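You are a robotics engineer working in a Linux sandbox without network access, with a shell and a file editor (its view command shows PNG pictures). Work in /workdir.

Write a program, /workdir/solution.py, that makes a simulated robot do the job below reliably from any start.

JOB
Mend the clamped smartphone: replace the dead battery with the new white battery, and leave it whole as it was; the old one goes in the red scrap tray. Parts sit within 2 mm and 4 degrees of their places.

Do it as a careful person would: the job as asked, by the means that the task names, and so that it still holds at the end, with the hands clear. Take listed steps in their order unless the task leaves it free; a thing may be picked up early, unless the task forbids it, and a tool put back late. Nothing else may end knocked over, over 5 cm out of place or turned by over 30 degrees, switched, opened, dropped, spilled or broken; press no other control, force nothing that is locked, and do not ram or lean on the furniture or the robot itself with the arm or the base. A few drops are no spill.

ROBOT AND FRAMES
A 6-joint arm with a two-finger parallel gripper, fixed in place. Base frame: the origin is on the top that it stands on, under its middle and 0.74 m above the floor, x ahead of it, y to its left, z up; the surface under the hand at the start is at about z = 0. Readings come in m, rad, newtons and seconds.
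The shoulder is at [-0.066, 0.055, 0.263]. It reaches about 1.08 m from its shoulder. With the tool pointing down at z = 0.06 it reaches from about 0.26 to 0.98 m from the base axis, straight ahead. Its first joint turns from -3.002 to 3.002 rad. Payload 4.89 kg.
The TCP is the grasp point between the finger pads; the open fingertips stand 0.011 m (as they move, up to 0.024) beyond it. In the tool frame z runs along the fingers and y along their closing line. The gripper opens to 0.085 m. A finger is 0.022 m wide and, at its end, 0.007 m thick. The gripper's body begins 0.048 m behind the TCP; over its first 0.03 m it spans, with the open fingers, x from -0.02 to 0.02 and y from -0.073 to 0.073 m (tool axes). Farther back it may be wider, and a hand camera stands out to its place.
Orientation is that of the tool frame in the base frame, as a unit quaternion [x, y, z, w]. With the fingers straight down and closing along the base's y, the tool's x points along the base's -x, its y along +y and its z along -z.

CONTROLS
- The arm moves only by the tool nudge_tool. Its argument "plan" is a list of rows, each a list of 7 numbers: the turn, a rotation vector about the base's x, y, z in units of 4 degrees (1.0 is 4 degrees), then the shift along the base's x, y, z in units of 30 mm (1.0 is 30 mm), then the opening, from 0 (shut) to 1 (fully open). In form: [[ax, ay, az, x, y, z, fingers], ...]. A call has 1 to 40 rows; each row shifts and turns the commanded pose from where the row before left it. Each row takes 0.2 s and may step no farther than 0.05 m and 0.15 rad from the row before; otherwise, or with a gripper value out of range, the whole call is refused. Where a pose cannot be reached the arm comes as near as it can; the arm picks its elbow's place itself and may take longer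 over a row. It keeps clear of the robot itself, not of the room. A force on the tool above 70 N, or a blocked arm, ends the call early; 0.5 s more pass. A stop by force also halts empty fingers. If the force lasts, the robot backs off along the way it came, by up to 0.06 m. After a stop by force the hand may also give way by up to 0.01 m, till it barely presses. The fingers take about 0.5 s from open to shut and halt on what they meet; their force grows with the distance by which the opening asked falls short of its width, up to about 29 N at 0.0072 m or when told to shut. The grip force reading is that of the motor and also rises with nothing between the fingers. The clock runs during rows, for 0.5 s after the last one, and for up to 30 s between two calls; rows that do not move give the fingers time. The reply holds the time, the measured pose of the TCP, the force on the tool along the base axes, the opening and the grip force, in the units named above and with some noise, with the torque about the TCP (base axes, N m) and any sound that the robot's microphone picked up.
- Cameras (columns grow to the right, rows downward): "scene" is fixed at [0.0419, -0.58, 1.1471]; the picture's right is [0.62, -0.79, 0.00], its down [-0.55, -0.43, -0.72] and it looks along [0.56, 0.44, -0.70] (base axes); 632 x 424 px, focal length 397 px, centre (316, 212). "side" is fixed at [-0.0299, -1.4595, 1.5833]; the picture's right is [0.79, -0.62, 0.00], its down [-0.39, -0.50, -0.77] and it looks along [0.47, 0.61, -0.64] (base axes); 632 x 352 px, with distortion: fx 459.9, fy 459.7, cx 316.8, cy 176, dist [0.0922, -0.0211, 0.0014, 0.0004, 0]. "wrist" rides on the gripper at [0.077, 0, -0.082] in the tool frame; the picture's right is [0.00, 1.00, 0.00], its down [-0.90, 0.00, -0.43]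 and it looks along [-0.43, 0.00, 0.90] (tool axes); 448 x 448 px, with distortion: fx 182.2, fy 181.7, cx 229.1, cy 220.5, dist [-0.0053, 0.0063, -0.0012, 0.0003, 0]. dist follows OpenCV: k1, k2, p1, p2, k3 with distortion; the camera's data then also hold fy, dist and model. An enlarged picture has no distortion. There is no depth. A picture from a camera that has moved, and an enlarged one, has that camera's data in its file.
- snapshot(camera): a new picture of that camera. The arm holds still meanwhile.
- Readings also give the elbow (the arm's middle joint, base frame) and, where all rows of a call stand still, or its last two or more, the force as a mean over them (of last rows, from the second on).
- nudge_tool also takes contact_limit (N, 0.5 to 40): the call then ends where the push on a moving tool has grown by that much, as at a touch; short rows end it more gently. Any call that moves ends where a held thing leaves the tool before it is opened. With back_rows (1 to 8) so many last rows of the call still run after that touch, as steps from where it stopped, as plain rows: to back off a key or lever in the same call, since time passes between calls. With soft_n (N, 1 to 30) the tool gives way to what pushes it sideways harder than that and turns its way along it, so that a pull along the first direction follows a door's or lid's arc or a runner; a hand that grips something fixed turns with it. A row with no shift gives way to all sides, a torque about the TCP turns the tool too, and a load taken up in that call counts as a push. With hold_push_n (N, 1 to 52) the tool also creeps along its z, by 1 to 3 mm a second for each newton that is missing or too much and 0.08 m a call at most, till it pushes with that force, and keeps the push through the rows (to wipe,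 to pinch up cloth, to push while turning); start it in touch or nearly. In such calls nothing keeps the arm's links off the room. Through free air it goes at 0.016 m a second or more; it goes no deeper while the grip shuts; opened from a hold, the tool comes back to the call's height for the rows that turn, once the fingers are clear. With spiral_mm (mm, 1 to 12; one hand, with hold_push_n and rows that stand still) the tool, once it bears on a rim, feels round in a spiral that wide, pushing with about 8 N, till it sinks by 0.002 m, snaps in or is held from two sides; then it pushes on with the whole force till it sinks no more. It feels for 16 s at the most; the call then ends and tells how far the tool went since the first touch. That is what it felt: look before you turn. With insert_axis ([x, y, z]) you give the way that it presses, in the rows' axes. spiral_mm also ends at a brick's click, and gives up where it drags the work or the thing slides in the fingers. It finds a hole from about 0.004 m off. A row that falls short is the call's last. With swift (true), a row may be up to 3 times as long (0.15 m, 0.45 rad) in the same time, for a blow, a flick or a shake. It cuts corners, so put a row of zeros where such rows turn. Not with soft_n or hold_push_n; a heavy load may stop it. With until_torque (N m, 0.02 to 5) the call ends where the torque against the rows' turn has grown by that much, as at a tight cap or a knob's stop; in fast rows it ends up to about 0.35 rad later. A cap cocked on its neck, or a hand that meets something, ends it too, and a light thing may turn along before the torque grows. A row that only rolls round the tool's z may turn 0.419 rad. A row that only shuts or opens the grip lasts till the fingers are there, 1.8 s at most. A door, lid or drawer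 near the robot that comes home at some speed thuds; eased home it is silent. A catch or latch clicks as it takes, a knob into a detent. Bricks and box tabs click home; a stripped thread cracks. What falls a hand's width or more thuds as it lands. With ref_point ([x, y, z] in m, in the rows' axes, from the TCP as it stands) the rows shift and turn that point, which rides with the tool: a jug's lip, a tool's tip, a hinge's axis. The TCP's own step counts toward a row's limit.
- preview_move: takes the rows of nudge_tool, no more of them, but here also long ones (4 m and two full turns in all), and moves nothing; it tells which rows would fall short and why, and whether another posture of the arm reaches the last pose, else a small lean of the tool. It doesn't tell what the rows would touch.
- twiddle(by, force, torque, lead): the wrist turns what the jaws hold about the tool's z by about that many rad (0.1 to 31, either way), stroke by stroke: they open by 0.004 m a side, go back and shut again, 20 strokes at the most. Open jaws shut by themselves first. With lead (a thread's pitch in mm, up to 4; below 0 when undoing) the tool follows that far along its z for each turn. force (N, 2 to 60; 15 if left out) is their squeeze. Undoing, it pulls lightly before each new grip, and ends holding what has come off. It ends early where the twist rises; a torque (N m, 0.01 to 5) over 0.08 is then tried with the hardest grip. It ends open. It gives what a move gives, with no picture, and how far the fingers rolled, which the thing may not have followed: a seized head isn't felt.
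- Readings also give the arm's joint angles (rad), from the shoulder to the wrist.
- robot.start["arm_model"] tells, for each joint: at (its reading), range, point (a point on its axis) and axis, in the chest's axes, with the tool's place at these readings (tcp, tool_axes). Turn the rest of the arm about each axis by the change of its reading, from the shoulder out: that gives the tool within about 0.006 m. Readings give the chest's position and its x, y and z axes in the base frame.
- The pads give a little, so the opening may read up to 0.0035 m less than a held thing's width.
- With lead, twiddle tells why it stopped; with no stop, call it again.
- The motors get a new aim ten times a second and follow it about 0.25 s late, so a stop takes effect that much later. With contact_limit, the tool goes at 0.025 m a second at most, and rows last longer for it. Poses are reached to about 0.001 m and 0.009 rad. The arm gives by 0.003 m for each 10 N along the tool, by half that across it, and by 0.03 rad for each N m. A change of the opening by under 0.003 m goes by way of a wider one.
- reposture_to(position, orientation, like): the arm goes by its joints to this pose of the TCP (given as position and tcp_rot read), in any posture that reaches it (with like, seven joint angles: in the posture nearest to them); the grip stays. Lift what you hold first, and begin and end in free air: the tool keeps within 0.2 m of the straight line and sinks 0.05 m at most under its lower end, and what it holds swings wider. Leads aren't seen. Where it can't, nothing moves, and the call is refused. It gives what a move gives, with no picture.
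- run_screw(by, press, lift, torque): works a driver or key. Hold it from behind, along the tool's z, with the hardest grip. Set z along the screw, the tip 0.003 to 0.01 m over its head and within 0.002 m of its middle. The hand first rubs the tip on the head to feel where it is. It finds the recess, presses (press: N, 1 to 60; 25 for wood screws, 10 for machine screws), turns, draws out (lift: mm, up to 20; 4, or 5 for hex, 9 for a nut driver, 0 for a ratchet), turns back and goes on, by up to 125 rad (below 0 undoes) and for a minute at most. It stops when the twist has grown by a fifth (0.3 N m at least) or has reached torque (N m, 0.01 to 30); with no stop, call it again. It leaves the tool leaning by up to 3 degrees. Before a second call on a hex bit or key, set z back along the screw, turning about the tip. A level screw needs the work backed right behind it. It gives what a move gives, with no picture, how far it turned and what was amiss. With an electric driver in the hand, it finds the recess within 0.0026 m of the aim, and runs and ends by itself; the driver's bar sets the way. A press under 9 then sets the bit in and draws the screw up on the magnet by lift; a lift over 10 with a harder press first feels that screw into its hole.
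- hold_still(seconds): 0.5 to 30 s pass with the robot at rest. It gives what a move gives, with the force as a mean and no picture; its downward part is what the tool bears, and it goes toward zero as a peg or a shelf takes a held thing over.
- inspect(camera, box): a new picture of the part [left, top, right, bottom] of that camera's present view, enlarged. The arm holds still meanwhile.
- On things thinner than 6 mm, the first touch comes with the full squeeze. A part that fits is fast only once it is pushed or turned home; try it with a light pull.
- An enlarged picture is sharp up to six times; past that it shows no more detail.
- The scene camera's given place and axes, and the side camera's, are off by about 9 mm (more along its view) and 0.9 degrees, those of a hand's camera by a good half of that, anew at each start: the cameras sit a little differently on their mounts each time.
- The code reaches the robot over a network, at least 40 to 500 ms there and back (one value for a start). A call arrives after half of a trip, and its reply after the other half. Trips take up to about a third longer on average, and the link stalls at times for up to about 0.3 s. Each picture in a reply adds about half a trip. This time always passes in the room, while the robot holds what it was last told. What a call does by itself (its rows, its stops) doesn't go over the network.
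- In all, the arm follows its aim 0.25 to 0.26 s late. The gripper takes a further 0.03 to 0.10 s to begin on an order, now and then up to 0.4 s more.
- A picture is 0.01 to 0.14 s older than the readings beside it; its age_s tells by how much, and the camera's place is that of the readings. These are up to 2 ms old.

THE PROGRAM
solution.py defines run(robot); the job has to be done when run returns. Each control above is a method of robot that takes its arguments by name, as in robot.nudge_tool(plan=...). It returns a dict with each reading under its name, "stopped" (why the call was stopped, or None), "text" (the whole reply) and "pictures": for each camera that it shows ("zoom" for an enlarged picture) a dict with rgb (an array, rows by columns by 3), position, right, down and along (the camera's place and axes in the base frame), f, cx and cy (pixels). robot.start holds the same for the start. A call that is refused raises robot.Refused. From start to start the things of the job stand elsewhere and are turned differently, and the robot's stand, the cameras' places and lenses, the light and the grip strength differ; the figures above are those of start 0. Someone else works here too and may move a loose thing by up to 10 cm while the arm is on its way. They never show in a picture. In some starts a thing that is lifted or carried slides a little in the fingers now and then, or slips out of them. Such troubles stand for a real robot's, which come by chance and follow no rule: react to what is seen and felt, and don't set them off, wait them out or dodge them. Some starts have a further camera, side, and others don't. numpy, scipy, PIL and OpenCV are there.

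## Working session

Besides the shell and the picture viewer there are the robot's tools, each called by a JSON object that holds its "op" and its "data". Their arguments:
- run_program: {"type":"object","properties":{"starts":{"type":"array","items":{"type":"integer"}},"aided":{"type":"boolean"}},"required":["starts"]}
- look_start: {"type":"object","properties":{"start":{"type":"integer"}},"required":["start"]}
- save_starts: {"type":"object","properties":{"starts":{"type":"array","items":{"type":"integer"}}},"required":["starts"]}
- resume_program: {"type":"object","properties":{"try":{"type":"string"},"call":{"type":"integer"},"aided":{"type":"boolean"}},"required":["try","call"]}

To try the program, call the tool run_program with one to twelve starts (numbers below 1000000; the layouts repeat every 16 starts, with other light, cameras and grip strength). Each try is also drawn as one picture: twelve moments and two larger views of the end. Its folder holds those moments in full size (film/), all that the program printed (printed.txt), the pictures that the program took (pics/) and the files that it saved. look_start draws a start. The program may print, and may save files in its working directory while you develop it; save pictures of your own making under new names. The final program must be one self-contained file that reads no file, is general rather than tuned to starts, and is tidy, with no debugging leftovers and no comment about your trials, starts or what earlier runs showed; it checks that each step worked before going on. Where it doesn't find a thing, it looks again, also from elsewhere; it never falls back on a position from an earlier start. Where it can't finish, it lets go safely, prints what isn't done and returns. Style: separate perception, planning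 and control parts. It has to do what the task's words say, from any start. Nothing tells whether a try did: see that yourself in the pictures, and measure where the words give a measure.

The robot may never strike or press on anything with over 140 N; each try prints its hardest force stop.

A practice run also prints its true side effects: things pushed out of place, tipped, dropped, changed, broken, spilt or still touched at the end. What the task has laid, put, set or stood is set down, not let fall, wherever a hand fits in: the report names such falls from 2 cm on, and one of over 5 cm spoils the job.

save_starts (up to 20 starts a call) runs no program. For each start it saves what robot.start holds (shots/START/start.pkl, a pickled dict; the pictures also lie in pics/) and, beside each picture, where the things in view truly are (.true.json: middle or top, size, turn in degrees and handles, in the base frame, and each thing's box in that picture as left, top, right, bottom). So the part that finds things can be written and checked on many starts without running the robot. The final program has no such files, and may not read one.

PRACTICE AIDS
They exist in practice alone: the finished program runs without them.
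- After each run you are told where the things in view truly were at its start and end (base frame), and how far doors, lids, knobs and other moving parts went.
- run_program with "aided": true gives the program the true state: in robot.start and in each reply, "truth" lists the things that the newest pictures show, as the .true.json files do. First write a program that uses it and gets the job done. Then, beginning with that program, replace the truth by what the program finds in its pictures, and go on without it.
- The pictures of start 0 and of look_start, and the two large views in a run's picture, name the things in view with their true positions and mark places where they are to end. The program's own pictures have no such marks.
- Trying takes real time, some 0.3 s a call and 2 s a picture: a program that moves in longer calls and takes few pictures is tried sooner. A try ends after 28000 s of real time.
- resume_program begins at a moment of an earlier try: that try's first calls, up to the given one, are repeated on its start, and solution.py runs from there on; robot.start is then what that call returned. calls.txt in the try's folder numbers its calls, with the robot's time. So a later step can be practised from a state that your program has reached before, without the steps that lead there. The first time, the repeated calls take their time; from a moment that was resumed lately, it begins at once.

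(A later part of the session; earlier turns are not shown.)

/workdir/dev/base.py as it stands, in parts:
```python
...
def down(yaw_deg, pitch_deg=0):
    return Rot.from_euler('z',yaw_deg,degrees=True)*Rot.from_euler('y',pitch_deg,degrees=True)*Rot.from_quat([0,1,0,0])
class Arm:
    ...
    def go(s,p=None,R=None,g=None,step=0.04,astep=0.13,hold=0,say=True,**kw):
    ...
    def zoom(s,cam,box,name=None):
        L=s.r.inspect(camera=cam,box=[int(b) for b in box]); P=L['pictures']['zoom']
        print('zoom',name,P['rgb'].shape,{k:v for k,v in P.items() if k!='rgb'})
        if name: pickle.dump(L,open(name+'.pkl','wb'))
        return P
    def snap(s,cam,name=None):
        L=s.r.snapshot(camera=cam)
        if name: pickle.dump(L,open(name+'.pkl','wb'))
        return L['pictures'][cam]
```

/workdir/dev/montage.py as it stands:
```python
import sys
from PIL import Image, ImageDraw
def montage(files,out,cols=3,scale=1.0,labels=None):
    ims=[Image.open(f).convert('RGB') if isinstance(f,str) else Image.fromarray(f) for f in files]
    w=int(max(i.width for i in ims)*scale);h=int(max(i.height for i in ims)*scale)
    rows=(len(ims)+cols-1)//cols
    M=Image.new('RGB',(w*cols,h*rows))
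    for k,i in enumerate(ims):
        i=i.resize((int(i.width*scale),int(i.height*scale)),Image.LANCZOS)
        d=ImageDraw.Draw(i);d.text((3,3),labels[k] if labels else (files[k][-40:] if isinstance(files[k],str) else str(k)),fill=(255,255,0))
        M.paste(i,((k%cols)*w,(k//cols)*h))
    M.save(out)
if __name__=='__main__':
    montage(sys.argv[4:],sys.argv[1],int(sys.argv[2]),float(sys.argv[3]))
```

```bash
cd /workdir; ls -R runs/003_start0; cat runs/003_start0/printed.txt | head -40; cat runs/003_start0/calls.txt
```

```text
runs/003_start0:
calls.txt
film
film.png
leaf.pkl
phone.pkl
pics
printed.txt
solution.py
w1.pkl
w1z.pkl
w1z2.pkl
w2.pkl
w2z.pkl
w3.pkl
w3z.pkl

runs/003_start0/film:
00_0s.png
01_0s.png
02_6s.png
03_6s.png
04_6s.png
05_6s.png
06_12s.png
07_12s.png
08_12s.png
09_12s.png
10_14s.png
11_14s.png

runs/003_start0/pics:
000_scene.json
000_scene.png
000_side.json
000_side.png
000_wrist.json
000_wrist.png
001_zoom.json
001_zoom.png
002_zoom.json
002_zoom.png
007_wrist.json
007_wrist.png
008_zoom.json
008_zoom.png
009_zoom.json
009_zoom.png
012_wrist.json
012_wrist.png
014_zoom.json
014_zoom.png
016_wrist.json
016_wrist.png
017_zoom.json
017_zoom.png
zoom leaf (424, 632, 3) {'position': array([ 0.0419, -0.58  ,  1.1471]), 'right': array([ 0.6178, -0.7864,  0.    ]), 'down': array([-0.5495, -0.4317, -0.7154]), 'along': array([ 0.5625,  0.4419, -0.6988]), 'f': 1019.2, 'cx': 812.0, 'cy': 107.9, 'age_s': 0.049}
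zoom phone (424, 632, 3) {'position': array([ 0.0419, -0.58  ,  1.1471]), 'right': array([ 0.6178, -0.7864,  0.    ]), 'down': array([-0.5495, -0.4317, -0.7154]), 'along': array([ 0.5625,  0.4419, -0.6988]), 'f': 1868.5, 'cx': 862.5, 'cy': -84.8, 'age_s': 0.025}
go [0.1587 0.5586 0.4   ] -> [0.1596, 0.5583, 0.3988] [0.0, 1.0, 0.001, 0.0] F [0.5, -0.3, -1.1] T [-0.05, 0.0, 0.01] open 0.085 0.1 stop None t 1.7 []
time_s: 1.7
position: [0.1596, 0.5583, 0.3988]
tcp_rot: [0.0, 1.0, 0.001, 0.0]
force: [0.5, -0.3, -1.1]
ft_torque: [-0.05, 0.0, 0.01]
opening: 0.085
finger_force: 0.1
joint angles: [1.155, 0.143, 0.0, 1.536, 1.682, 1.571, 1.157]
elbow: [0.0778, 0.0588, 0.6836]
joints allow a turn about the tool's z of: [1.745, -4.189]
chest position: [-0.0001, 0.0, 0.263]
chest axes: [[1.0, 0.0, 0.0], [0.0, 1.0, 0.0], [0.0, 0.0, 1.0]]
dict_keys(['stopped', 'text', 'time_s', 'position', 'tcp_rot', 'force', 'ft_torque', 'opening', 'finger_force', 'joint angles', 'elbow', "joints allow a turn about the tool's z of", 'chest position', 'chest axes', 'truth', 'pictures']) dict_keys([])
go [0.33 0.25 0.4 ] -> [0.2776, 0.3477, 0.3985] [-0.52, 0.854, 0.004, 0.0] F [-0.1, 0.1, -0.1] T [-0.01, 0.02, 0.0] open 0.085 0.1 stop stopped in row 11: the arm was blocked (upper arm on something outside); the commanded pose is now the measured one t 4.5 []
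go [0.33 0.3  0.25] -> [0.2915, 0.3466, 0.3927] [-0.526, 0.85, 0.009, 0.002] F [0.1, 0.0, -0.6] T [-0.01, 0.01, -0.01] open 0.085 0.0 stop stopped in row 2: the arm was blocked (upper arm on something outside); the commanded pose is now the measured one t 6.2 []
zoom w1z (448, 448, 3) {'position': array([0.2581, 0.2759, 0.4736]), 'right': array([-0.8956,  0.4446,  0.0135]), 'down': array([0.4042, 0.8009, 0.4417]), 'along': array([ 0.1856,  0.4011, -0.897 ]), 'f': 182.7, 'cx': 229.0, 'cy': 219.6, 'age_s': 0.031}
zoom w1z2 (448, 448, 3) {'position': array([0.2581, 0.2759, 0.4737]), 'right': array([-0.8956,  0.4446,  0.0135]), 'down': array([0.4042, 0.8009, 0.4418]), 'along': array([ 0.1856,  0.4011, -0.897 ]), 'f': 271.8, 'cx': 231.7, 'cy': 283.9, 'age_s': 0.054}
go [0.33 0.25 0.3 ] -> [0.3282, 0.2512, 0.3006] [0.0, 1.0, 0.002, 0.001] F [-0.3, 0.0, 0.8] T [0.01, -0.01, 0.0] open 0.085 0.1 stop None t 9.6 []
go [0.45 0.28 0.15] -> [0.4467, 0.2791, 0.1496] [-0.002, 1.0, 0.0, -0.001] F [0.7, 0.3, -0.2] T [-0.01, 0.0, 0.03] open 0.085 0.1 stop None t 11.3 []
zoom w2z (448, 448, 3) {'position': array([0.3707, 0.2786, 0.2313]), 'right': array([-0.0041,  1.    ,  0.0019]), 'down': array([0.9016, 0.0029, 0.4325]), 'along': array([ 0.4325,  0.0035, -0.9016]), 'f': 325.8, 'cx': 231.3, 'cy': 286.9, 'age_s': 0.034}
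go [0.6  0.32 0.1 ] -> [0.5995, 0.3201, 0.1008] [-0.002, 1.0, 0.0, 0.0] F [0.3, -0.1, -0.4] T [-0.01, 0.01, 0.01] open 0.085 0.0 stop None t 13.6 []
zoom w3z (448, 448, 3) {'position': array([0.5234, 0.3193, 0.1821]), 'right': array([-0.0043,  1.    ,  0.0022]), 'down': array([0.9016, 0.0029, 0.4325]), 'along': array([ 0.4325,  0.0038, -0.9016]), 'f': 325.8, 'cx': 231.3, 'cy': 286.9, 'age_s': 0.051}
1 0.1 s inspect
2 0.5 s inspect
3 1.7 s nudge_tool
4 4.5 s nudge_tool
5 6.2 s nudge_tool
6 6.4 s snapshot
7 6.7 s inspect
8 7.0 s inspect
9 9.6 s nudge_tool
10 11.3 s nudge_tool
11 11.5 s snapshot
12 11.8 s inspect
13 13.6 s nudge_tool
14 13.8 s snapshot
15 14.1 s inspect
```

View /workdir/runs/003_start0/film.png

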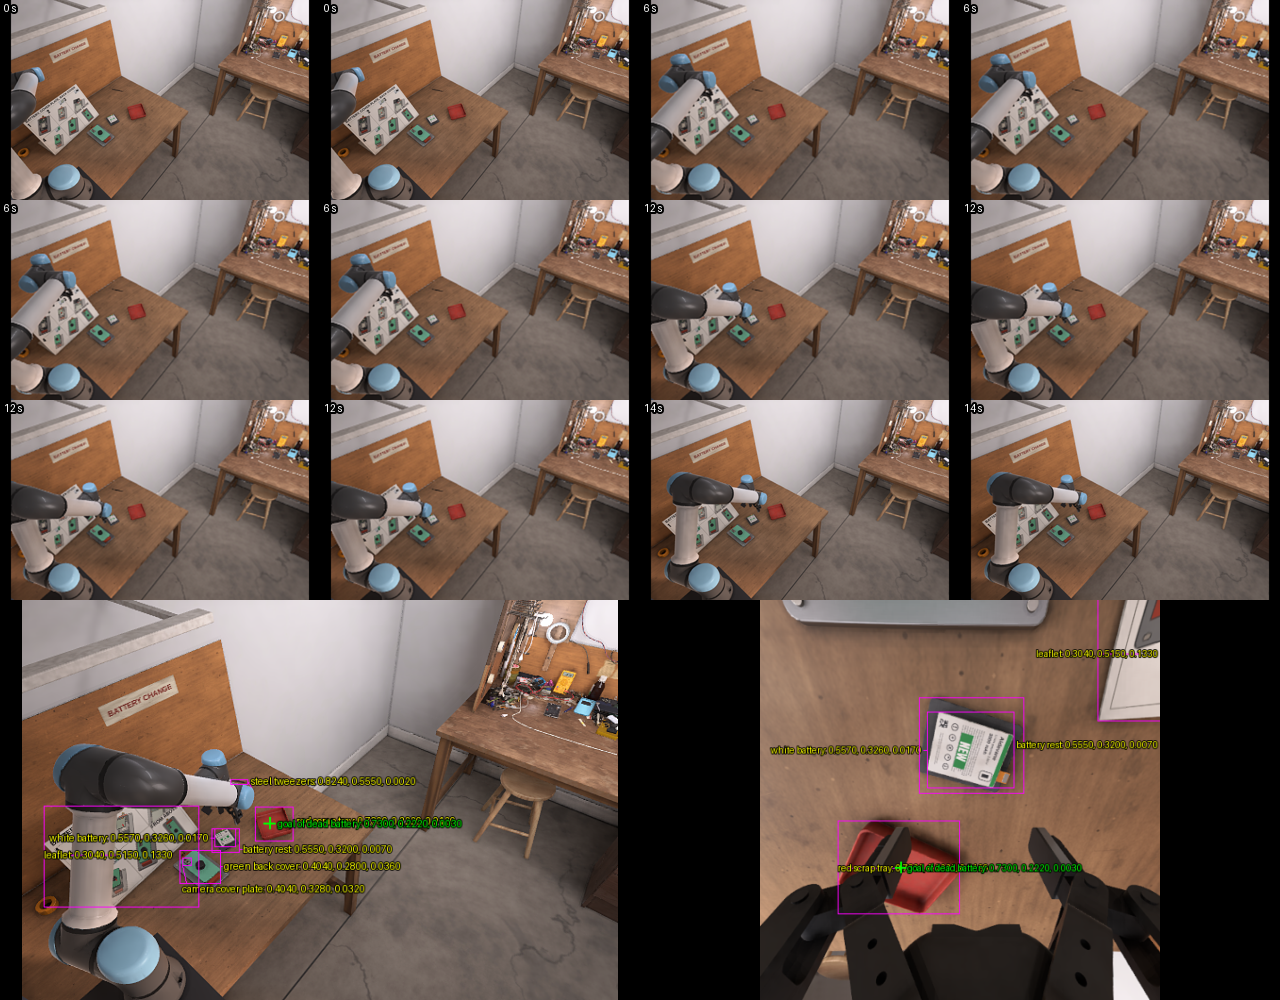

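```bash
cd /workdir; python3 -c "
from PIL import Image
i=Image.open('runs/003_start0/pics/001_zoom.png'); i.resize((i.width*2,i.height*2),Image.LANCZOS).save('dev/v.png')"
python3 dev/montage.py dev/m1.png 3 1.3 runs/003_start0/pics/{002_zoom,007_wrist,012_wrist,014_zoom,016_wrist,017_zoom}.png
```

```text
(no output)
```

View /workdir/dev/v.png

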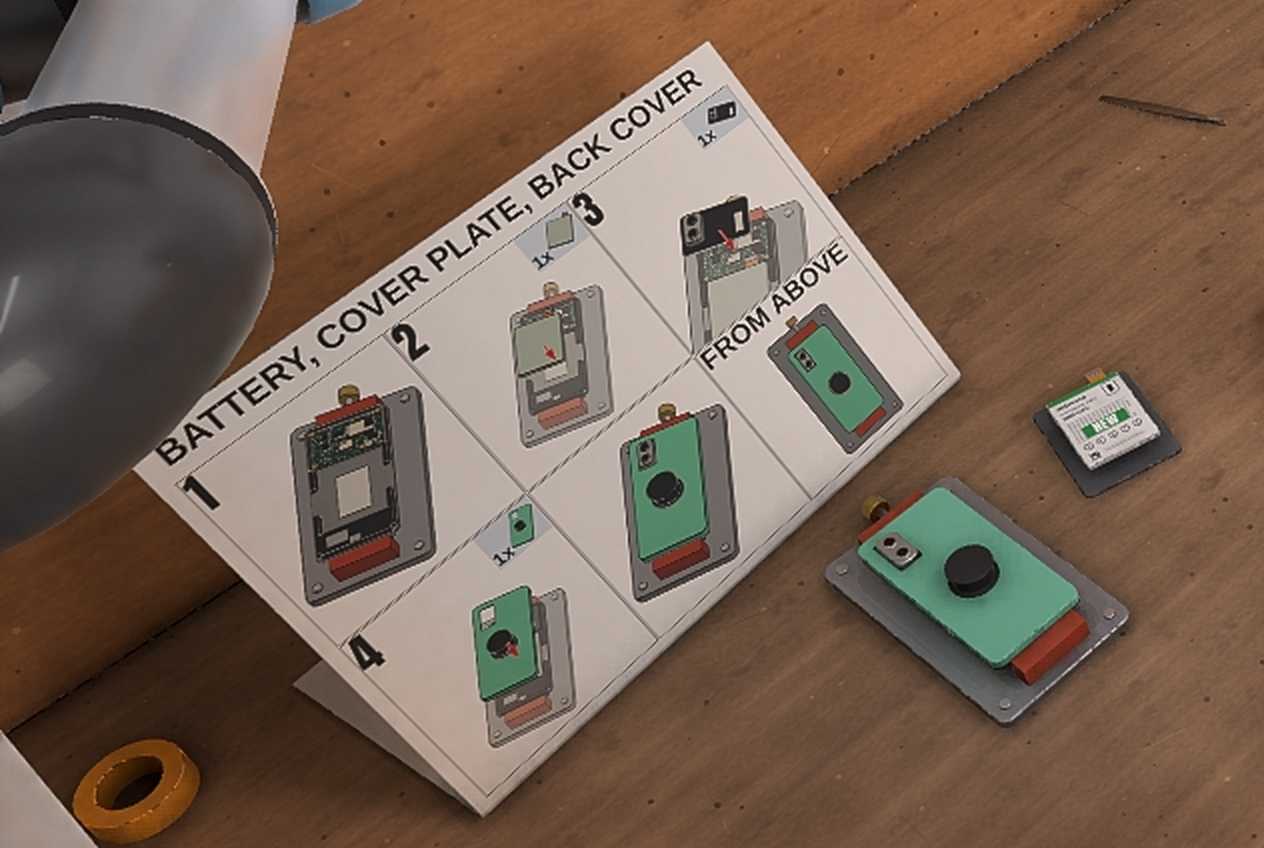

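View /workdir/dev/m1.png

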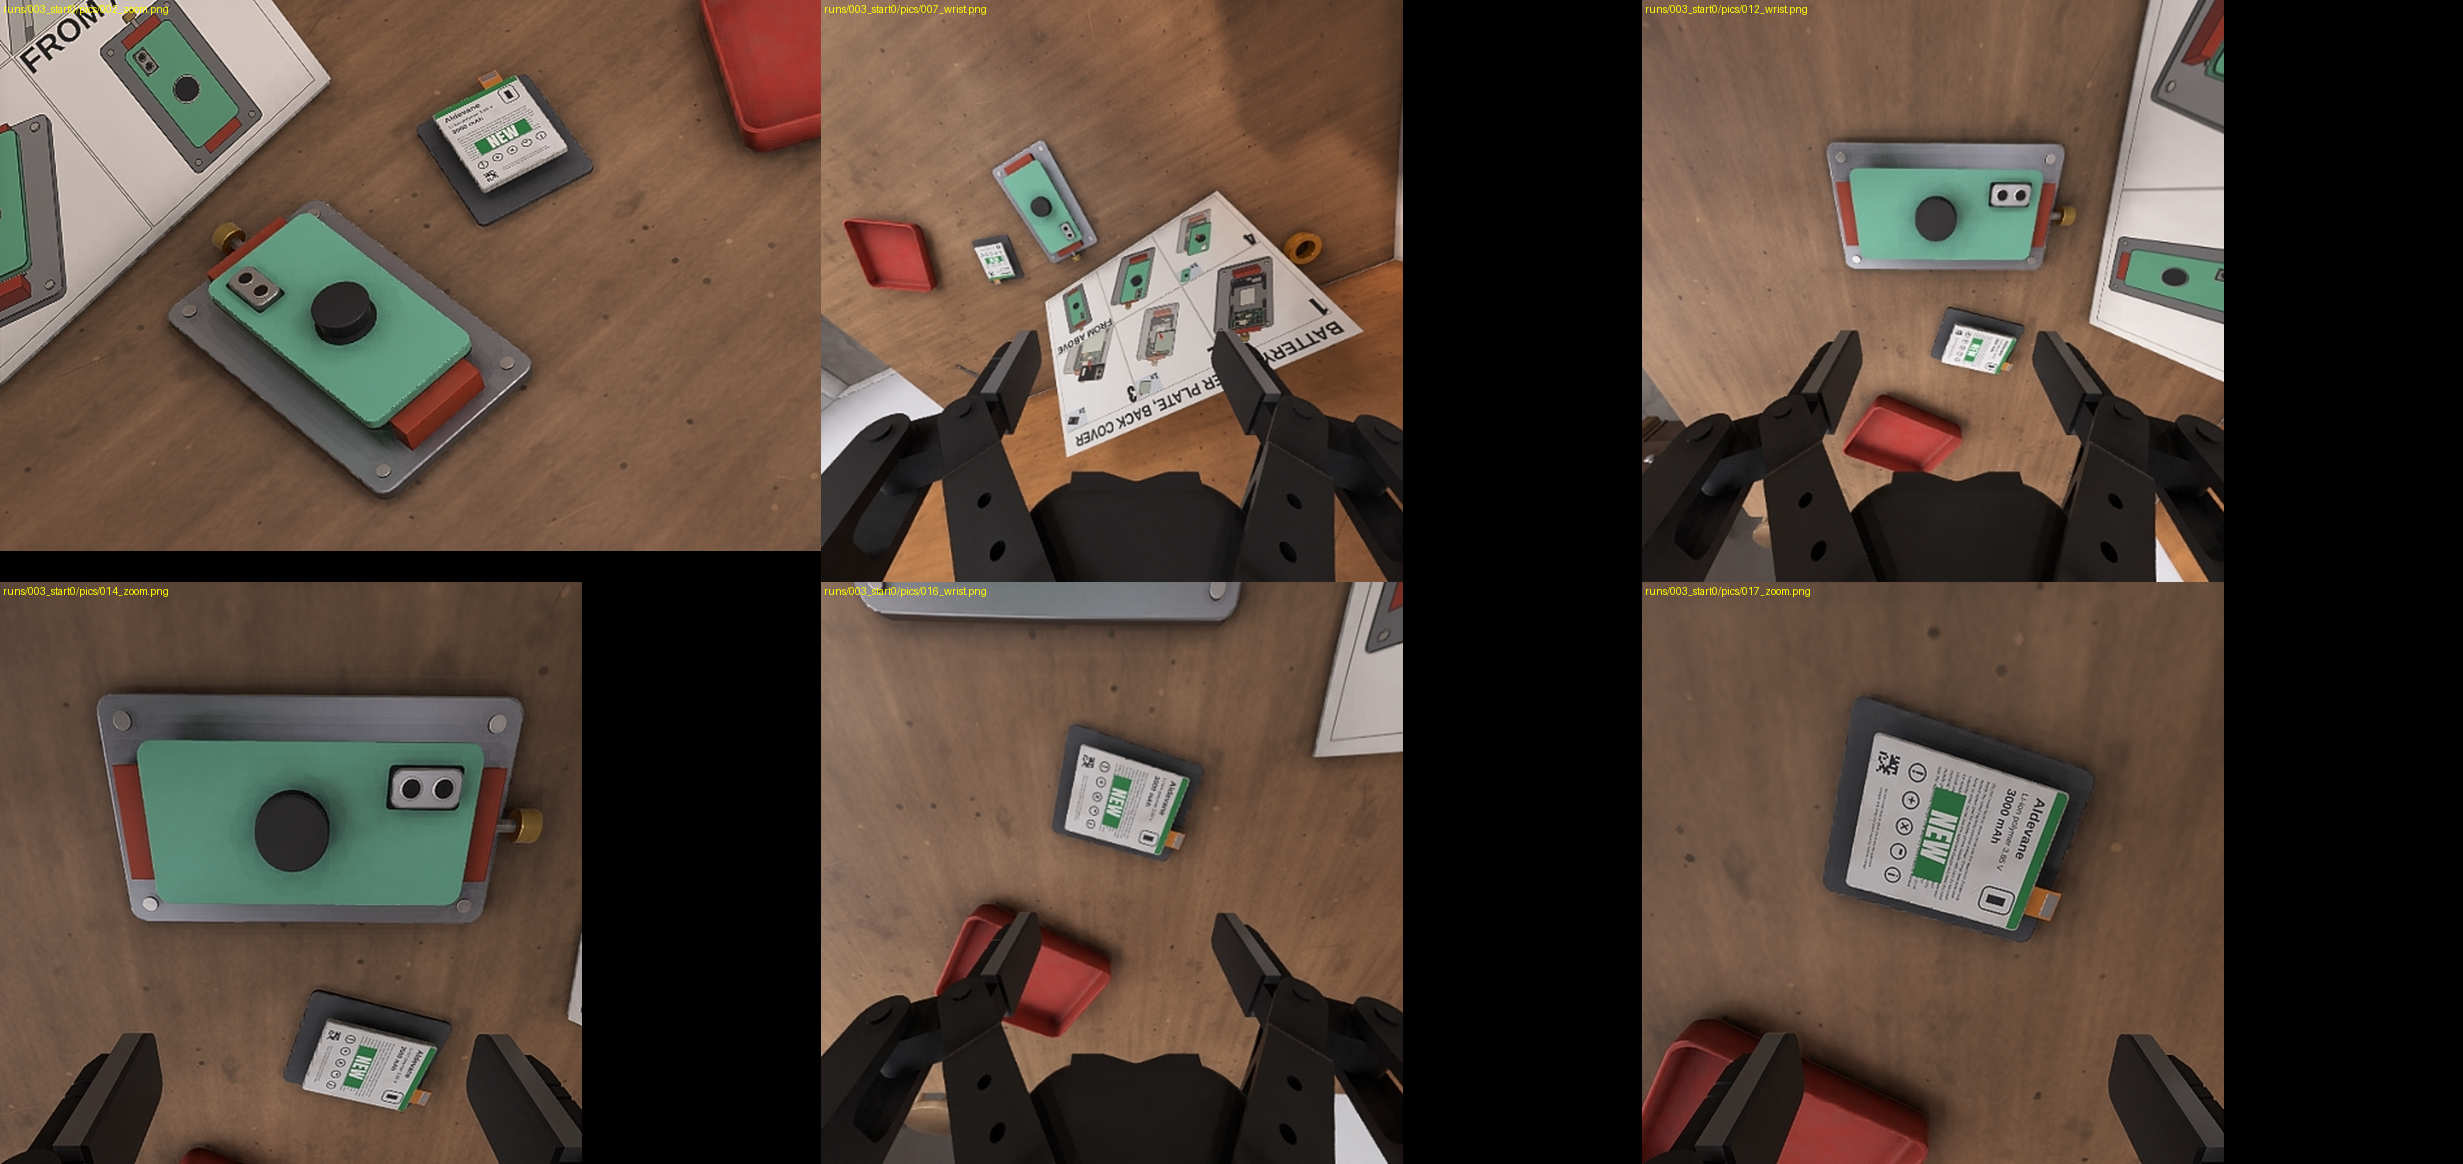

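```bash
cd /workdir; python3 - <<'E'
import pickle
L=pickle.load(open('runs/003_start0/w1.pkl','rb'))
print(L['text'])
L=pickle.load(open('runs/003_start0/w2.pkl','rb'))
print(L['text']); print(L['truth'])
from PIL import Image
ims=[Image.open(f'shots/{i}/pics/000_side.png').convert('RGB') for i in (0,5,7,9)]
ims+= [Image.open('runs/003_start0/film/03_6s.png').convert('RGB'),Image.open('shots/13/pics/000_side.png').convert('RGB')]
import sys; sys.path.insert(0,'dev')
import numpy as np
from montage import montage
montage([np.array(i) for i in ims],'dev/m1.png',3,1.0)
E
```

```text
taken
taken
[{'name': 'white battery', 'centre': [0.557, 0.326, 0.017], 'size': [0.055, 0.084, 0.005], 'yaw': -16.0, 'tilt': 0, 'foot_top_z': [0.014, 0.019]}, {'name': 'camera cover plate', 'centre': [0.404, 0.328, 0.032], 'size': [0.061, 0.041, 0.007], 'yaw': 0.0, 'tilt': 0, 'foot_top_z': [0.029, 0.036]}, {'name': 'green back cover', 'centre': [0.404, 0.28, 0.036], 'size': [0.072, 0.148, 0.022], 'yaw': 0.0, 'tilt': 0, 'foot_top_z': [0.025, 0.047]}, {'name': 'red scrap tray', 'top': [0.73, 0.222, 0.003], 'size': [0.108, 0.124], 'yaw': -32.0}, {'name': 'battery rest', 'centre': [0.555, 0.32, 0.007], 'size': [0.074, 0.094, 0.014], 'yaw': -16.0, 'tilt': 0, 'foot_top_z': [0.0, 0.014]}, {'name': 'leaflet', 'centre': [0.304, 0.515, 0.133], 'size': [0.42, 0.193, 0.265], 'yaw': 8.0, 'tilt': 0, 'foot_top_z': [0.0, 0.265]}, {'name': 'red scrap tray', 'centre': [0.73, 0.222, 0.012], 'size': [0.125, 0.14, 0.024], 'yaw': -32.0, 'tilt': 0, 'foot_top_z': [0.0, 0.024]}]
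```

View /workdir/dev/m1.png

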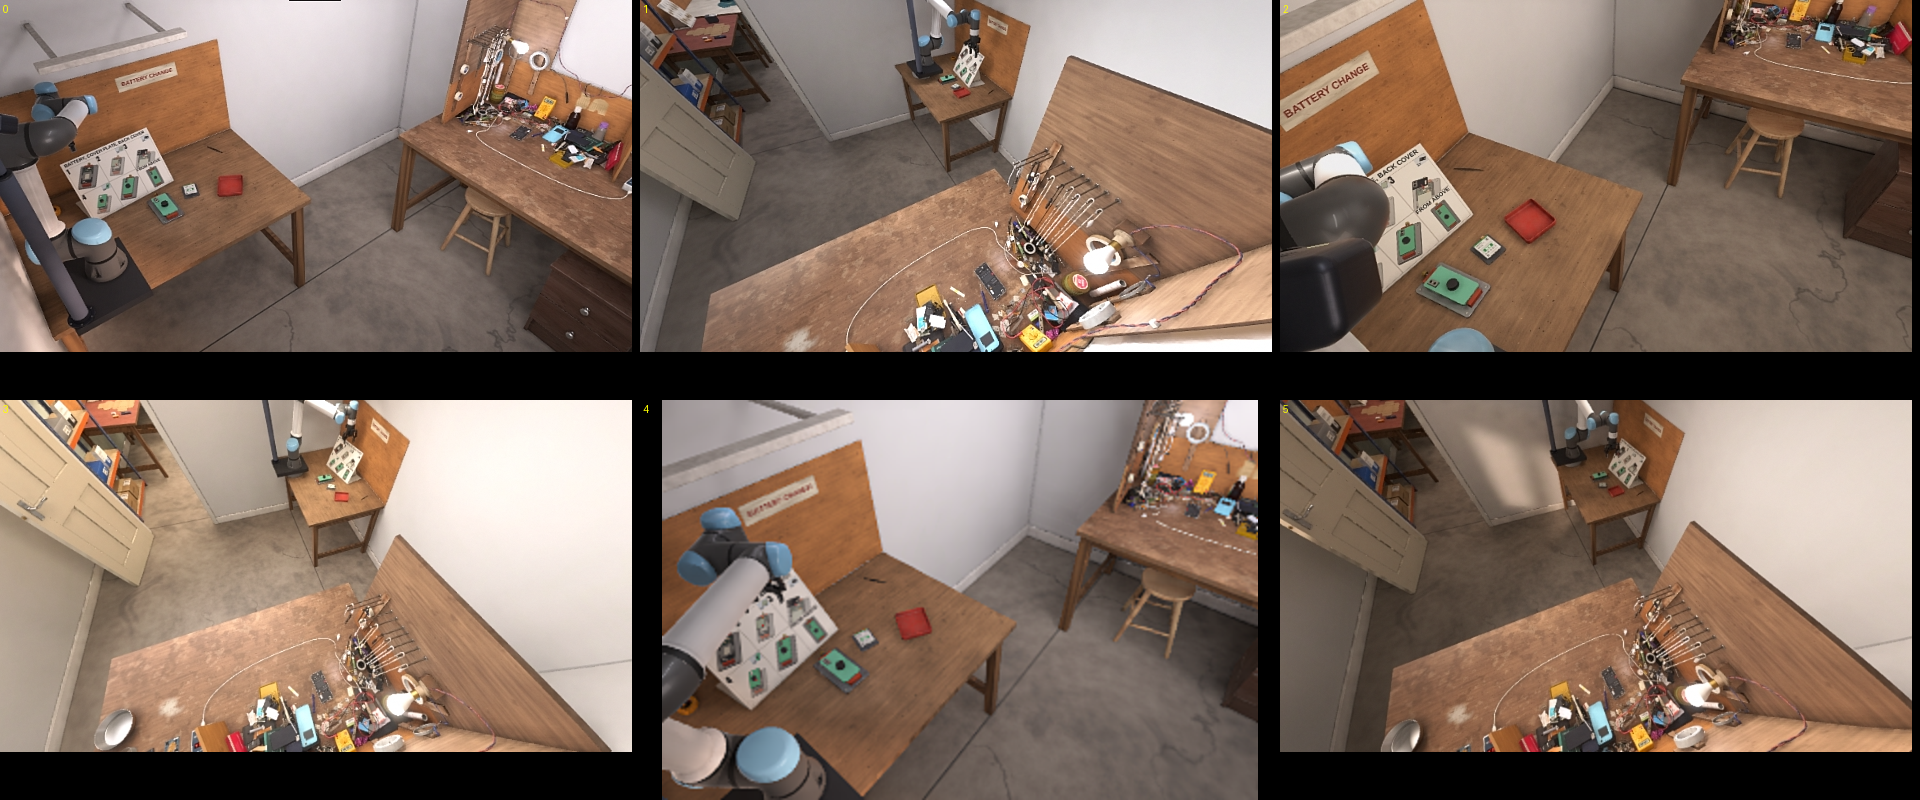

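```bash
cd /workdir; cat > dev/kin.py <<'E'
import numpy as np, pickle
from scipy.spatial.transform import Rotation as Rot
from scipy.optimize import least_squares
class Kin:
    def __init__(s,start):
        m=start['arm_model']; s.at=np.array(m['at']); s.pt=np.array(m['point'])+np.array(start['chest position']); s.ax=np.array(m['axis']); s.tcp=np.array(m['tcp'])+np.array(start['chest position']); s.R=np.array(m['tool_axes']).T
    def fk(s,q):
        R=np.eye(3); t=np.zeros(3); pts=[]
        for i in range(7):
            pts.append(R@s.pt[i]+t)
            if i==1: R1,t1=None,None
            Ri=Rot.from_rotvec(s.ax[i]*(q[i]-s.at[i])).as_matrix()
            t=t+R@(s.pt[i]-Ri@s.pt[i]); R=R@Ri
            if i==1:
                e=s.pt[3]+s.ax[1]*((s.pt[1]-s.pt[3])@s.ax[1]); top=R@e+t
        return R@s.tcp+t,R@s.R,np.array(pts),top
    def ik(s,p,R,q0):
        def f(q):
            a,b,_,_=s.fk(q); return np.r_[a-p,0.3*Rot.from_matrix(b@R.T).as_rotvec(),q[2]]
        return least_squares(f,q0).x
E
python3 - <<'E'
import sys; sys.path.insert(0,'/workdir/dev')
from kin import *; from base import down
np.set_printoptions(precision=3,suppress=True,linewidth=150)
st=pickle.load(open('/workdir/shots/0/start.pkl','rb')); K=Kin(st)
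q=K.ik(np.array([0.2776, 0.3477, 0.3985]),Rot.from_quat([-0.52, 0.854, 0.004, 0.0]).as_matrix(),K.at)
print(q,K.fk(q)[3])
q=K.ik(np.array([0.2915, 0.3466, 0.3927]),Rot.from_quat([-0.526, 0.85, 0.009, 0.002]).as_matrix(),K.at)
print(q,K.fk(q)[3])
for p in [(0.33,0.25,0.3),(0.404,0.28,0.25),(0.404,0.18,0.25),(0.404,0.18,0.15),(0.404,0.18,0.05),(0.404,0.10,0.15),(0.304,0.18,0.15),(0.304,0.18,0.05),(0.254,0.28,0.15)]:
    q=K.ik(np.array(p),down(90).as_matrix(),K.at); print(p,q,K.fk(q)[3])
# wall from the scene picture: floor line seen in start 5 side / start 13 side
import json
def ray(P,u,v): 
    d=np.array(P['right'])*(u-P['cx'])/P['f']+np.array(P['down'])*(v-P['cy'])/P['f']+np.array(P['along']); return np.array(P['position']),d
def hit(P,u,v,z): o,d=ray(P,u,v); return o+d*(z-o[2])/d[2]
P=json.load(open('/workdir/shots/13/pics/000_side.json'))
print('wall foot',hit(P,1495-1280,524-400,-0.74),hit(P,1560-1280,508-400,-0.74))
P=json.load(open('/workdir/shots/0/pics/000_scene.json'))
print('bench',hit(P,234,161,0),hit(P,376,236,0),hit(P,212,417,0))
for i in range(16):
    try: s=pickle.load(open(f'/workdir/shots/{i}/start.pkl','rb'))
    except: continue
    k=Kin(s); print(i,np.array(s['position']),np.array(s['joint angles']),k.fk(k.at)[3], 'cam',s['pictures']['scene']['position'],s['pictures']['side']['position'], s['pictures']['wrist']['f'])
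E
```

```text
[ 0.674 -0.246  0.     1.906  1.661  1.563 -0.42 ] [-0.107  0.043  0.675]
[ 0.644 -0.232 -0.     1.911  1.685  1.553 -0.464] [-0.101  0.052  0.677]
(0.33, 0.25, 0.3) [ 0.374 -0.307  0.     2.205  1.898  1.571 -1.197] [-0.11   0.081  0.668]
(0.404, 0.28, 0.25) [ 0.376 -0.04  -0.     2.133  2.093  1.571 -1.194] [-0.006  0.122  0.688]
(0.404, 0.18, 0.25) [ 0.13  -0.188  0.     2.26   2.072  1.571 -1.441] [-0.037  0.127  0.681]
(0.404, 0.18, 0.15) [ 0.13   0.017 -0.     2.409  2.426  1.571 -1.441] [0.049 0.138 0.688]
(0.404, 0.18, 0.05) [ 0.13   0.337 -0.     2.483  2.821  1.571 -1.441] [0.182 0.155 0.664]
(0.404, 0.1, 0.15) [-0.1    2.188  0.     3.8    5.987  1.571 -1.671] [0.419 0.103 0.017]
(0.304, 0.18, 0.15) [ 0.178 -0.232  0.     2.615  2.383  1.571 -1.393] [-0.061  0.119  0.677]
(0.304, 0.18, 0.05) [ 0.178  0.23   0.     2.719  2.949  1.571 -1.393] [0.131 0.153 0.677]
(0.254, 0.28, 0.15) [ 0.561 -0.11   0.     2.527  2.416  1.571 -1.01 ] [-0.053  0.092  0.685]
wall foot [-0.306 -1.213 -0.74 ] [-0.281 -0.206 -0.74 ]
bench [0.997 0.668 0.   ] [ 1.004 -0.121  0.   ] [ 0.167 -0.124  0.   ]
0 [0.159 0.559 0.334] [1.157 0.175 0.    1.669 1.843 1.571 1.157] [-0.037  0.123  0.682] cam [ 0.042 -0.58   1.147] [-0.03  -1.46   1.583] 182.2
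1 [0.285 0.448 0.256] [0.834 0.094 0.    1.979 2.072 1.571 0.834] [-0.016  0.122  0.686] cam [ 0.135 -0.882  1.023] [ 0.169 -0.327  1.352] 182.2
2 [0.432 0.11  0.345] [-0.065 -0.283  0.     2.07   1.787  1.571 -0.065] [-0.05   0.145  0.671] cam [ 1.948 -0.739  1.458] [ 2.256 -1.187  0.659] 182.2
3 [0.287 0.361 0.342] [ 0.689 -0.178  0.     2.     1.82   1.571  0.689] [-0.086  0.059  0.681] cam [ 0.003 -0.496  0.936] [ 0.054 -1.159  1.106] 182.2
4 [0.389 0.259 0.31 ] [ 0.34  -0.175  0.     2.082  1.908  1.571  0.342] [-0.056  0.105  0.682] cam [ 2.142 -0.288  1.442] [ 0.589 -0.793  1.466] 182.2
5 [ 0.309 -0.536  0.321] [-1.365  0.237  0.     1.625  1.862  1.571 -1.365] [ 0.216 -0.07   0.676] cam [-0.934 -0.08   0.992] [-0.79  -2.254  1.114] 182.2
6 [ 0.472 -0.021  0.296] [-0.38  -0.178  0.     2.122  1.946  1.571 -0.38 ] [0.041 0.156 0.681] cam [ 2.151 -0.514  1.402] [-0.024 -0.659  1.114] 182.2
7 [0.158 0.538 0.264] [1.143 0.187 0.    1.845 2.032 1.571 1.143] [-0.033  0.129  0.681] cam [ 2.042 -1.044  1.548] [-0.054 -0.353  1.117] 182.2
8 [-0.008 -0.469  0.337] [-2.002 -0.052  0.     1.904  1.852  1.571 -2.002] [ 0.194 -0.037  0.688] cam [-0.672 -1.895  1.378] [ 0.569 -0.39   1.378] 182.2
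9 [0.201 0.544 0.302] [1.077 0.187 0.    1.74  1.927 1.571 1.077] [-0.024  0.135  0.681] cam [ 0.403 -0.615  1.497] [ 2.171 -0.494  1.321] 182.2
10 [0.248 0.384 0.26 ] [ 0.796 -0.094  0.     2.154  2.061  1.571  0.798] [-0.066  0.068  0.686] cam [ 0.191 -0.915  1.056] [-0.14   0.05   1.055] 182.2
11 [0.274 0.51  0.35 ] [0.929 0.131 0.    1.679 1.81  1.571 0.929] [-0.017  0.127  0.684] cam [ 0.259 -0.618  1.249] [ 2.265 -0.76   1.249] 182.2
13 [0.543 0.241 0.276] [0.213 0.159 0.    1.847 2.004 1.571 0.213] [0.096 0.149 0.683] cam [ 0.49  -0.795  1.281] [ 2.304 -0.646  1.28 ] 182.2
14 [ 0.393 -0.296  0.315] [-1.031 -0.106  0.     2.012  1.906  1.571 -1.031] [0.155 0.11  0.685] cam [-0.764 -0.221  1.385] [-0.667 -2.063  1.384] 182.2
15 [0.327 0.444 0.339] [0.768 0.056 0.    1.789 1.843 1.571 0.768] [-0.019  0.116  0.687] cam [ 0.504 -0.783  1.272] [ 2.301 -0.468  1.271] 182.2
```

```bash
cd /workdir; cat >> dev/kin.py <<'E'
def ray(P,u,v): 
    d=np.array(P['right'])*(u-P['cx'])/P['f']+np.array(P['down'])*(v-P['cy'])/P['f']+np.array(P['along']); return np.array(P['position']),d
def hit(P,u,v,z): o,d=ray(P,u,v); return o+d*(z-o[2])/d[2]
def proj(P,X):
    X=np.atleast_2d(X)-np.array(P['position']); z=X@np.array(P['along'])
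    return np.c_[X@np.array(P['right'])/z*P['f']+P['cx'],X@np.array(P['down'])/z*P['f']+P['cy']]
E
python3 - <<'E'
import sys; sys.path.insert(0,'/workdir/dev')
from kin import *
import json
from PIL import Image
from montage import montage
np.set_printoptions(precision=3,suppress=True,linewidth=150)
P=json.load(open('/workdir/shots/0/pics/000_side.json'))
print('mast',hit(P,80,320,0.1),'plate corners',hit(P,150,291,0.1),hit(P,120,240,0.1),hit(P,72,335,0.1))
ims=[]
for f,b in [('shots/13/pics/000_side.png',(200,0,420,160)),('shots/2/pics/000_side.png',(0,0,632,352)),('shots/11/pics/000_side.png',(150,0,420,180)),('shots/6/pics/000_scene.png',(220,0,440,160))]:
    i=Image.open('/workdir/'+f).convert('RGB').crop(b); ims.append(np.array(i.resize((640,int(640*i.height/i.width)),Image.LANCZOS)))
montage(ims,'/workdir/dev/m1.png',2)
E
```

```text
mast [-0.125 -0.173  0.1  ] plate corners [ 0.128 -0.209  0.1  ] [0.13  0.125 0.1  ] [-0.166 -0.218  0.1  ]
```

View /workdir/dev/m1.png

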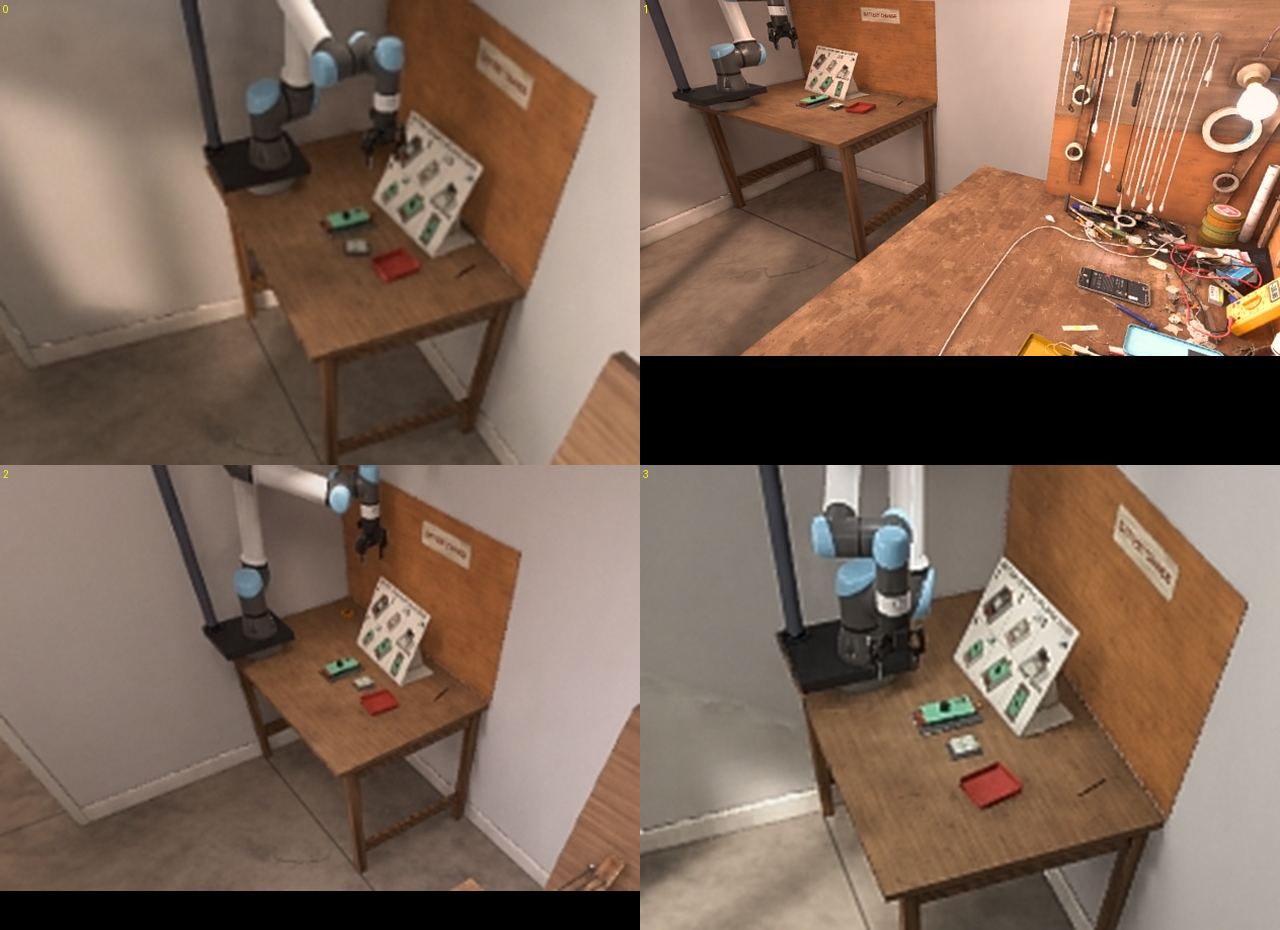

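```bash
cd /workdir; cat > dev/e2.py <<'E'
def run(robot):
    a=Arm(robot)
    a.go([0.44,0.33,0.32],down(0))
    a.go([0.46,0.25,0.15],down(90))
    # fingertip heights
    a.go([0.56,0.12,0.06],down(90))
    for w in (0.085,0.070,0.062,0.055,0.045,0.035,0.02,0.0):
        a.go([0.56,0.12,0.030],g=w/0.085,hold=3,say=False)
        L=a.go([0.56,0.12,0.005],step=0.001,contact_limit=3.0)
        L=robot.hold_still(seconds=0.5); print('   rest',w,L['position'],L['force'],L['opening'])
    a.go([0.56,0.12,0.08],g=1)
    # leaflet close up
    a.go([0.36,0.33,0.17],down(98)*Rot.from_euler('x',0))
    a.go([0.33,0.33,0.17],down(98,-30))
    a.snap('wrist','l0')
    a.zoom('wrist',[0,0,224,224],'l1')
    a.zoom('wrist',[224,0,448,224],'l2')
    a.go([0.404,0.25,0.15],down(90))
    a.go([0.404,0.17,0.05],down(90,-30))
    a.snap('wrist','s0')
    a.zoom('wrist',[124,100,324,300],'s1')
    a.go([0.404,0.22,0.12],down(90))
    a.go([0.404,0.33,0.10],down(90))
    a.zoom('wrist',[64,0,384,320],'s2')
E
cat dev/base.py dev/e2.py > solution.py
```

```text
(no output)
```

{"op": "run_program", "data": {"starts": [0], "aided": true}}

```text
start 0: the program ran to its end; ended at 70 s after 40 calls; force stops 0; side effects: none; picture: runs/004_start0/film.png
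truly, at the start (base frame, m): white battery middle [0.557, 0.326, 0.017], turned -16.0 degrees; camera cover plate middle [0.404, 0.328, 0.032], turned 0.0 degrees; green back cover middle [0.404, 0.28, 0.036], turned 0.0 degrees; red scrap tray top [0.73, 0.222, 0.003], turned -32.0 degrees; leaflet middle [0.304, 0.515, 0.133], turned 8.0 degrees; amber tape roll middle [-0.016, 0.575, 0.01], turned 0.0 degrees
truly, at the end (base frame, m): white battery middle [0.557, 0.326, 0.017], turned -16.0 degrees; camera cover plate middle [0.404, 0.328, 0.032], turned 0.0 degrees; green back cover middle [0.404, 0.28, 0.036], turned 0.0 degrees; red scrap tray top [0.73, 0.222, 0.003], turned -32.0 degrees; battery rest middle [0.555, 0.32, 0.007], turned -16.0 degrees; leaflet middle [0.304, 0.515, 0.133], turned 8.0 degrees; red scrap tray middle [0.73, 0.222, 0.012], turned -32.0 degrees
03
go [0.56  0.12  0.005] -> [0.5603, 0.1206, 0.0239] [0.708, -0.707, 0.001, 0.001] F [-0.4, 0.2, -0.4] T [0.0, -0.01, -0.01] open 0.0001 21.9 stop stopped in row 10: the force on the tool changed by as much as was asked; the commanded pose now lies on the row's line, as far along as the tool got t 55.2 []
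   rest 0.0 [0.5603, 0.1206, 0.0239] [0.5, -0.3, -0.1] 0.0001
go [0.56 0.12 0.08] -> [0.5603, 0.1192, 0.0779] [0.708, -0.706, -0.002, -0.002] F [0.0, -0.1, 0.1] T [0.02, -0.04, 0.0] open 0.0853 0.0 stop None t 57.5 []
go [0.36 0.33 0.17] -> [0.357, 0.3334, 0.17] [0.753, -0.658, 0.001, -0.001] F [0.8, 0.2, -0.1] T [0.0, 0.01, 0.01] open 0.0853 0.0 stop None t 59.9 []
go [0.33 0.33 0.17] -> [0.3297, 0.3305, 0.1705] [0.727, -0.636, -0.195, -0.171] F [0.8, -0.1, -0.4] T [-0.03, 0.05, 0.0] open 0.0853 0.1 stop None t 61.6 []
zoom l1 (448, 448, 3) {'position': array([0.3444, 0.2232, 0.2024]), 'right': array([-0.991 , -0.1338,  0.0015]), 'down': array([-0.0744,  0.5598,  0.8253]), 'along': array([-0.1112,  0.8177, -0.5648]), 'f': 366.2, 'cx': 457.9, 'cy': 440.1, 'age_s': 0.031}
zoom l2 (448, 448, 3) {'position': array([0.3443, 0.2232, 0.2024]), 'right': array([-0.991 , -0.1339,  0.0017]), 'down': array([-0.0743,  0.5601,  0.8251]), 'along': array([-0.1114,  0.8176, -0.565 ]), 'f': 366.4, 'cx': 10.3, 'cy': 440.3, 'age_s': 0.04}
go [0.404 0.25  0.15 ] -> [0.4045, 0.2519, 0.1481] [0.707, -0.707, -0.004, -0.001] F [-0.7, 0.7, -0.6] T [-0.04, -0.01, 0.02] open 0.0853 0.2 stop None t 64.2 []
go [0.404 0.17  0.05 ] -> [0.4029, 0.1716, 0.0486] [-0.682, 0.683, 0.185, 0.185] F [0.0, -0.4, 0.6] T [0.03, -0.03, -0.02] open 0.0853 0.0 stop None t 66.1 []
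zoom s1 (448, 448, 3) {'position': array([0.403 , 0.0633, 0.0806]), 'right': array([-1.e+00,  3.e-04,  2.e-04]), 'down': array([3.000e-04, 5.629e-01, 8.265e-01]), 'along': array([ 0.    ,  0.8265, -0.5629]), 'f': 406.6, 'cx': 235.4, 'cy': 269.3, 'age_s': 0.042}
go [0.404 0.22  0.12 ] -> [0.4032, 0.2216, 0.1184] [-0.707, 0.707, -0.001, 0.0] F [-0.2, 0.6, -0.4] T [-0.01, -0.01, 0.01] open 0.0853 0.1 stop None t 68.5 []
go [0.404 0.33  0.1  ] -> [0.4037, 0.3315, 0.0998] [0.708, -0.707, 0.001, 0.001] F [0.3, 0.6, -0.4] T [-0.01, 0.02, 0.01] open 0.0853 0.1 stop None t 69.7 []
zoom s2 (448, 448, 3) {'position': array([0.404 , 0.2536, 0.1814]), 'right': array([-1.e+00, -3.e-03,  1.e-04]), 'down': array([-0.0026,  0.9026,  0.4303]), 'along': array([-0.0014,  0.4303, -0.9026]), 'f': 255.1, 'cx': 231.1, 'cy': 307.2, 'age_s': 0.033}
```

```bash
cd /workdir; grep -v zoom runs/004_start0/printed.txt | cut -c1-170 | head -20; ls runs/004_start0/pics/*.png; python3 dev/montage.py dev/m1.png 3 1.2 $(ls runs/004_start0/pics/*.png | grep -v 000_)
```

```text
go [0.44 0.33 0.32] -> [0.4384, 0.3312, 0.3222] [0.0, 1.0, 0.0, 0.0] F [0.4, -0.4, -0.8] T [-0.04, -0.01, 0.01] open 0.085 0.1 stop None t 3.4 []
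go [0.46 0.25 0.15] -> [0.4604, 0.2514, 0.15] [0.708, -0.706, 0.002, 0.001] F [-0.1, 0.1, -0.1] T [-0.01, 0.02, 0.0] open 0.085 0.1 stop None t 6.8 []
go [0.56 0.12 0.06] -> [0.5612, 0.1203, 0.0603] [0.708, -0.706, 0.0, 0.0] F [0.1, -0.1, -0.5] T [0.0, 0.0, -0.01] open 0.085 0.0 stop None t 8.5 []
go [0.56  0.12  0.005] -> [0.5595, 0.1199, 0.0109] [0.708, -0.707, 0.002, 0.001] F [0.7, 0.5, 0.2] T [0.02, 0.05, 0.03] open 0.085 0.5 stop stopped in row 21: the force o
   rest 0.085 [0.5595, 0.1199, 0.0109] [0.3, 0.6, 1.0] 0.085
go [0.56  0.12  0.005] -> [0.5598, 0.1197, 0.0165] [0.708, -0.707, 0.002, 0.001] F [0.4, 0.5, 0.6] T [0.02, 0.05, -0.03] open 0.07 0.1 stop stopped in row 16: the force o
   rest 0.07 [0.5598, 0.1197, 0.0165] [-0.7, 0.4, -0.4] 0.07
go [0.56  0.12  0.005] -> [0.5601, 0.1199, 0.0185] [0.708, -0.707, 0.002, 0.001] F [0.3, 0.4, 0.9] T [0.04, 0.04, -0.01] open 0.0624 0.1 stop stopped in row 13: the force
   rest 0.062 [0.5601, 0.1199, 0.0186] [-0.3, 0.4, 0.2] 0.0624
go [0.56  0.12  0.005] -> [0.5599, 0.1201, 0.0199] [0.708, -0.707, 0.001, 0.001] F [0.3, -0.2, 0.7] T [0.0, 0.02, -0.01] open 0.0553 0.1 stop stopped in row 14: the force
   rest 0.055 [0.5598, 0.1201, 0.0199] [-0.3, 0.0, 1.3] 0.0553
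go [0.56  0.12  0.005] -> [0.5595, 0.1195, 0.0216] [0.708, -0.707, 0.001, 0.001] F [0.9, 0.1, -0.1] T [0.01, 0.01, 0.01] open 0.0451 0.0 stop stopped in row 10: the force
   rest 0.045 [0.5595, 0.1196, 0.0216] [0.1, -0.2, 0.5] 0.0451
go [0.56  0.12  0.005] -> [0.5602, 0.1206, 0.0231] [0.708, -0.707, 0.001, 0.001] F [-0.6, 0.8, 0.6] T [0.02, 0.04, -0.01] open 0.035 0.7 stop stopped in row 9: the force 
   rest 0.035 [0.5602, 0.1206, 0.0231] [-0.1, 0.1, 0.0] 0.035
go [0.56  0.12  0.005] -> [0.5599, 0.1194, 0.0241] [0.708, -0.707, 0.001, 0.001] F [0.2, 0.1, 0.8] T [0.02, 0.01, 0.02] open 0.0203 0.1 stop stopped in row 8: the force o
   rest 0.02 [0.5599, 0.1194, 0.0241] [0.3, -0.3, 1.1] 0.0203
go [0.56  0.12  0.005] -> [0.5603, 0.1206, 0.0239] [0.708, -0.707, 0.001, 0.001] F [-0.4, 0.2, -0.4] T [0.0, -0.01, -0.01] open 0.0001 21.9 stop stopped in row 10: the fo
   rest 0.0 [0.5603, 0.1206, 0.0239] [0.5, -0.3, -0.1] 0.0001
go [0.56 0.12 0.08] -> [0.5603, 0.1192, 0.0779] [0.708, -0.706, -0.002, -0.002] F [0.0, -0.1, 0.1] T [0.02, -0.04, 0.0] open 0.0853 0.0 stop None t 57.5 []
runs/004_start0/pics/000_scene.png
runs/004_start0/pics/000_side.png
runs/004_start0/pics/000_wrist.png
runs/004_start0/pics/041_wrist.png
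runs/004_start0/pics/042_zoom.png
runs/004_start0/pics/043_zoom.png
runs/004_start0/pics/046_wrist.png
runs/004_start0/pics/047_zoom.png
runs/004_start0/pics/051_zoom.png
```

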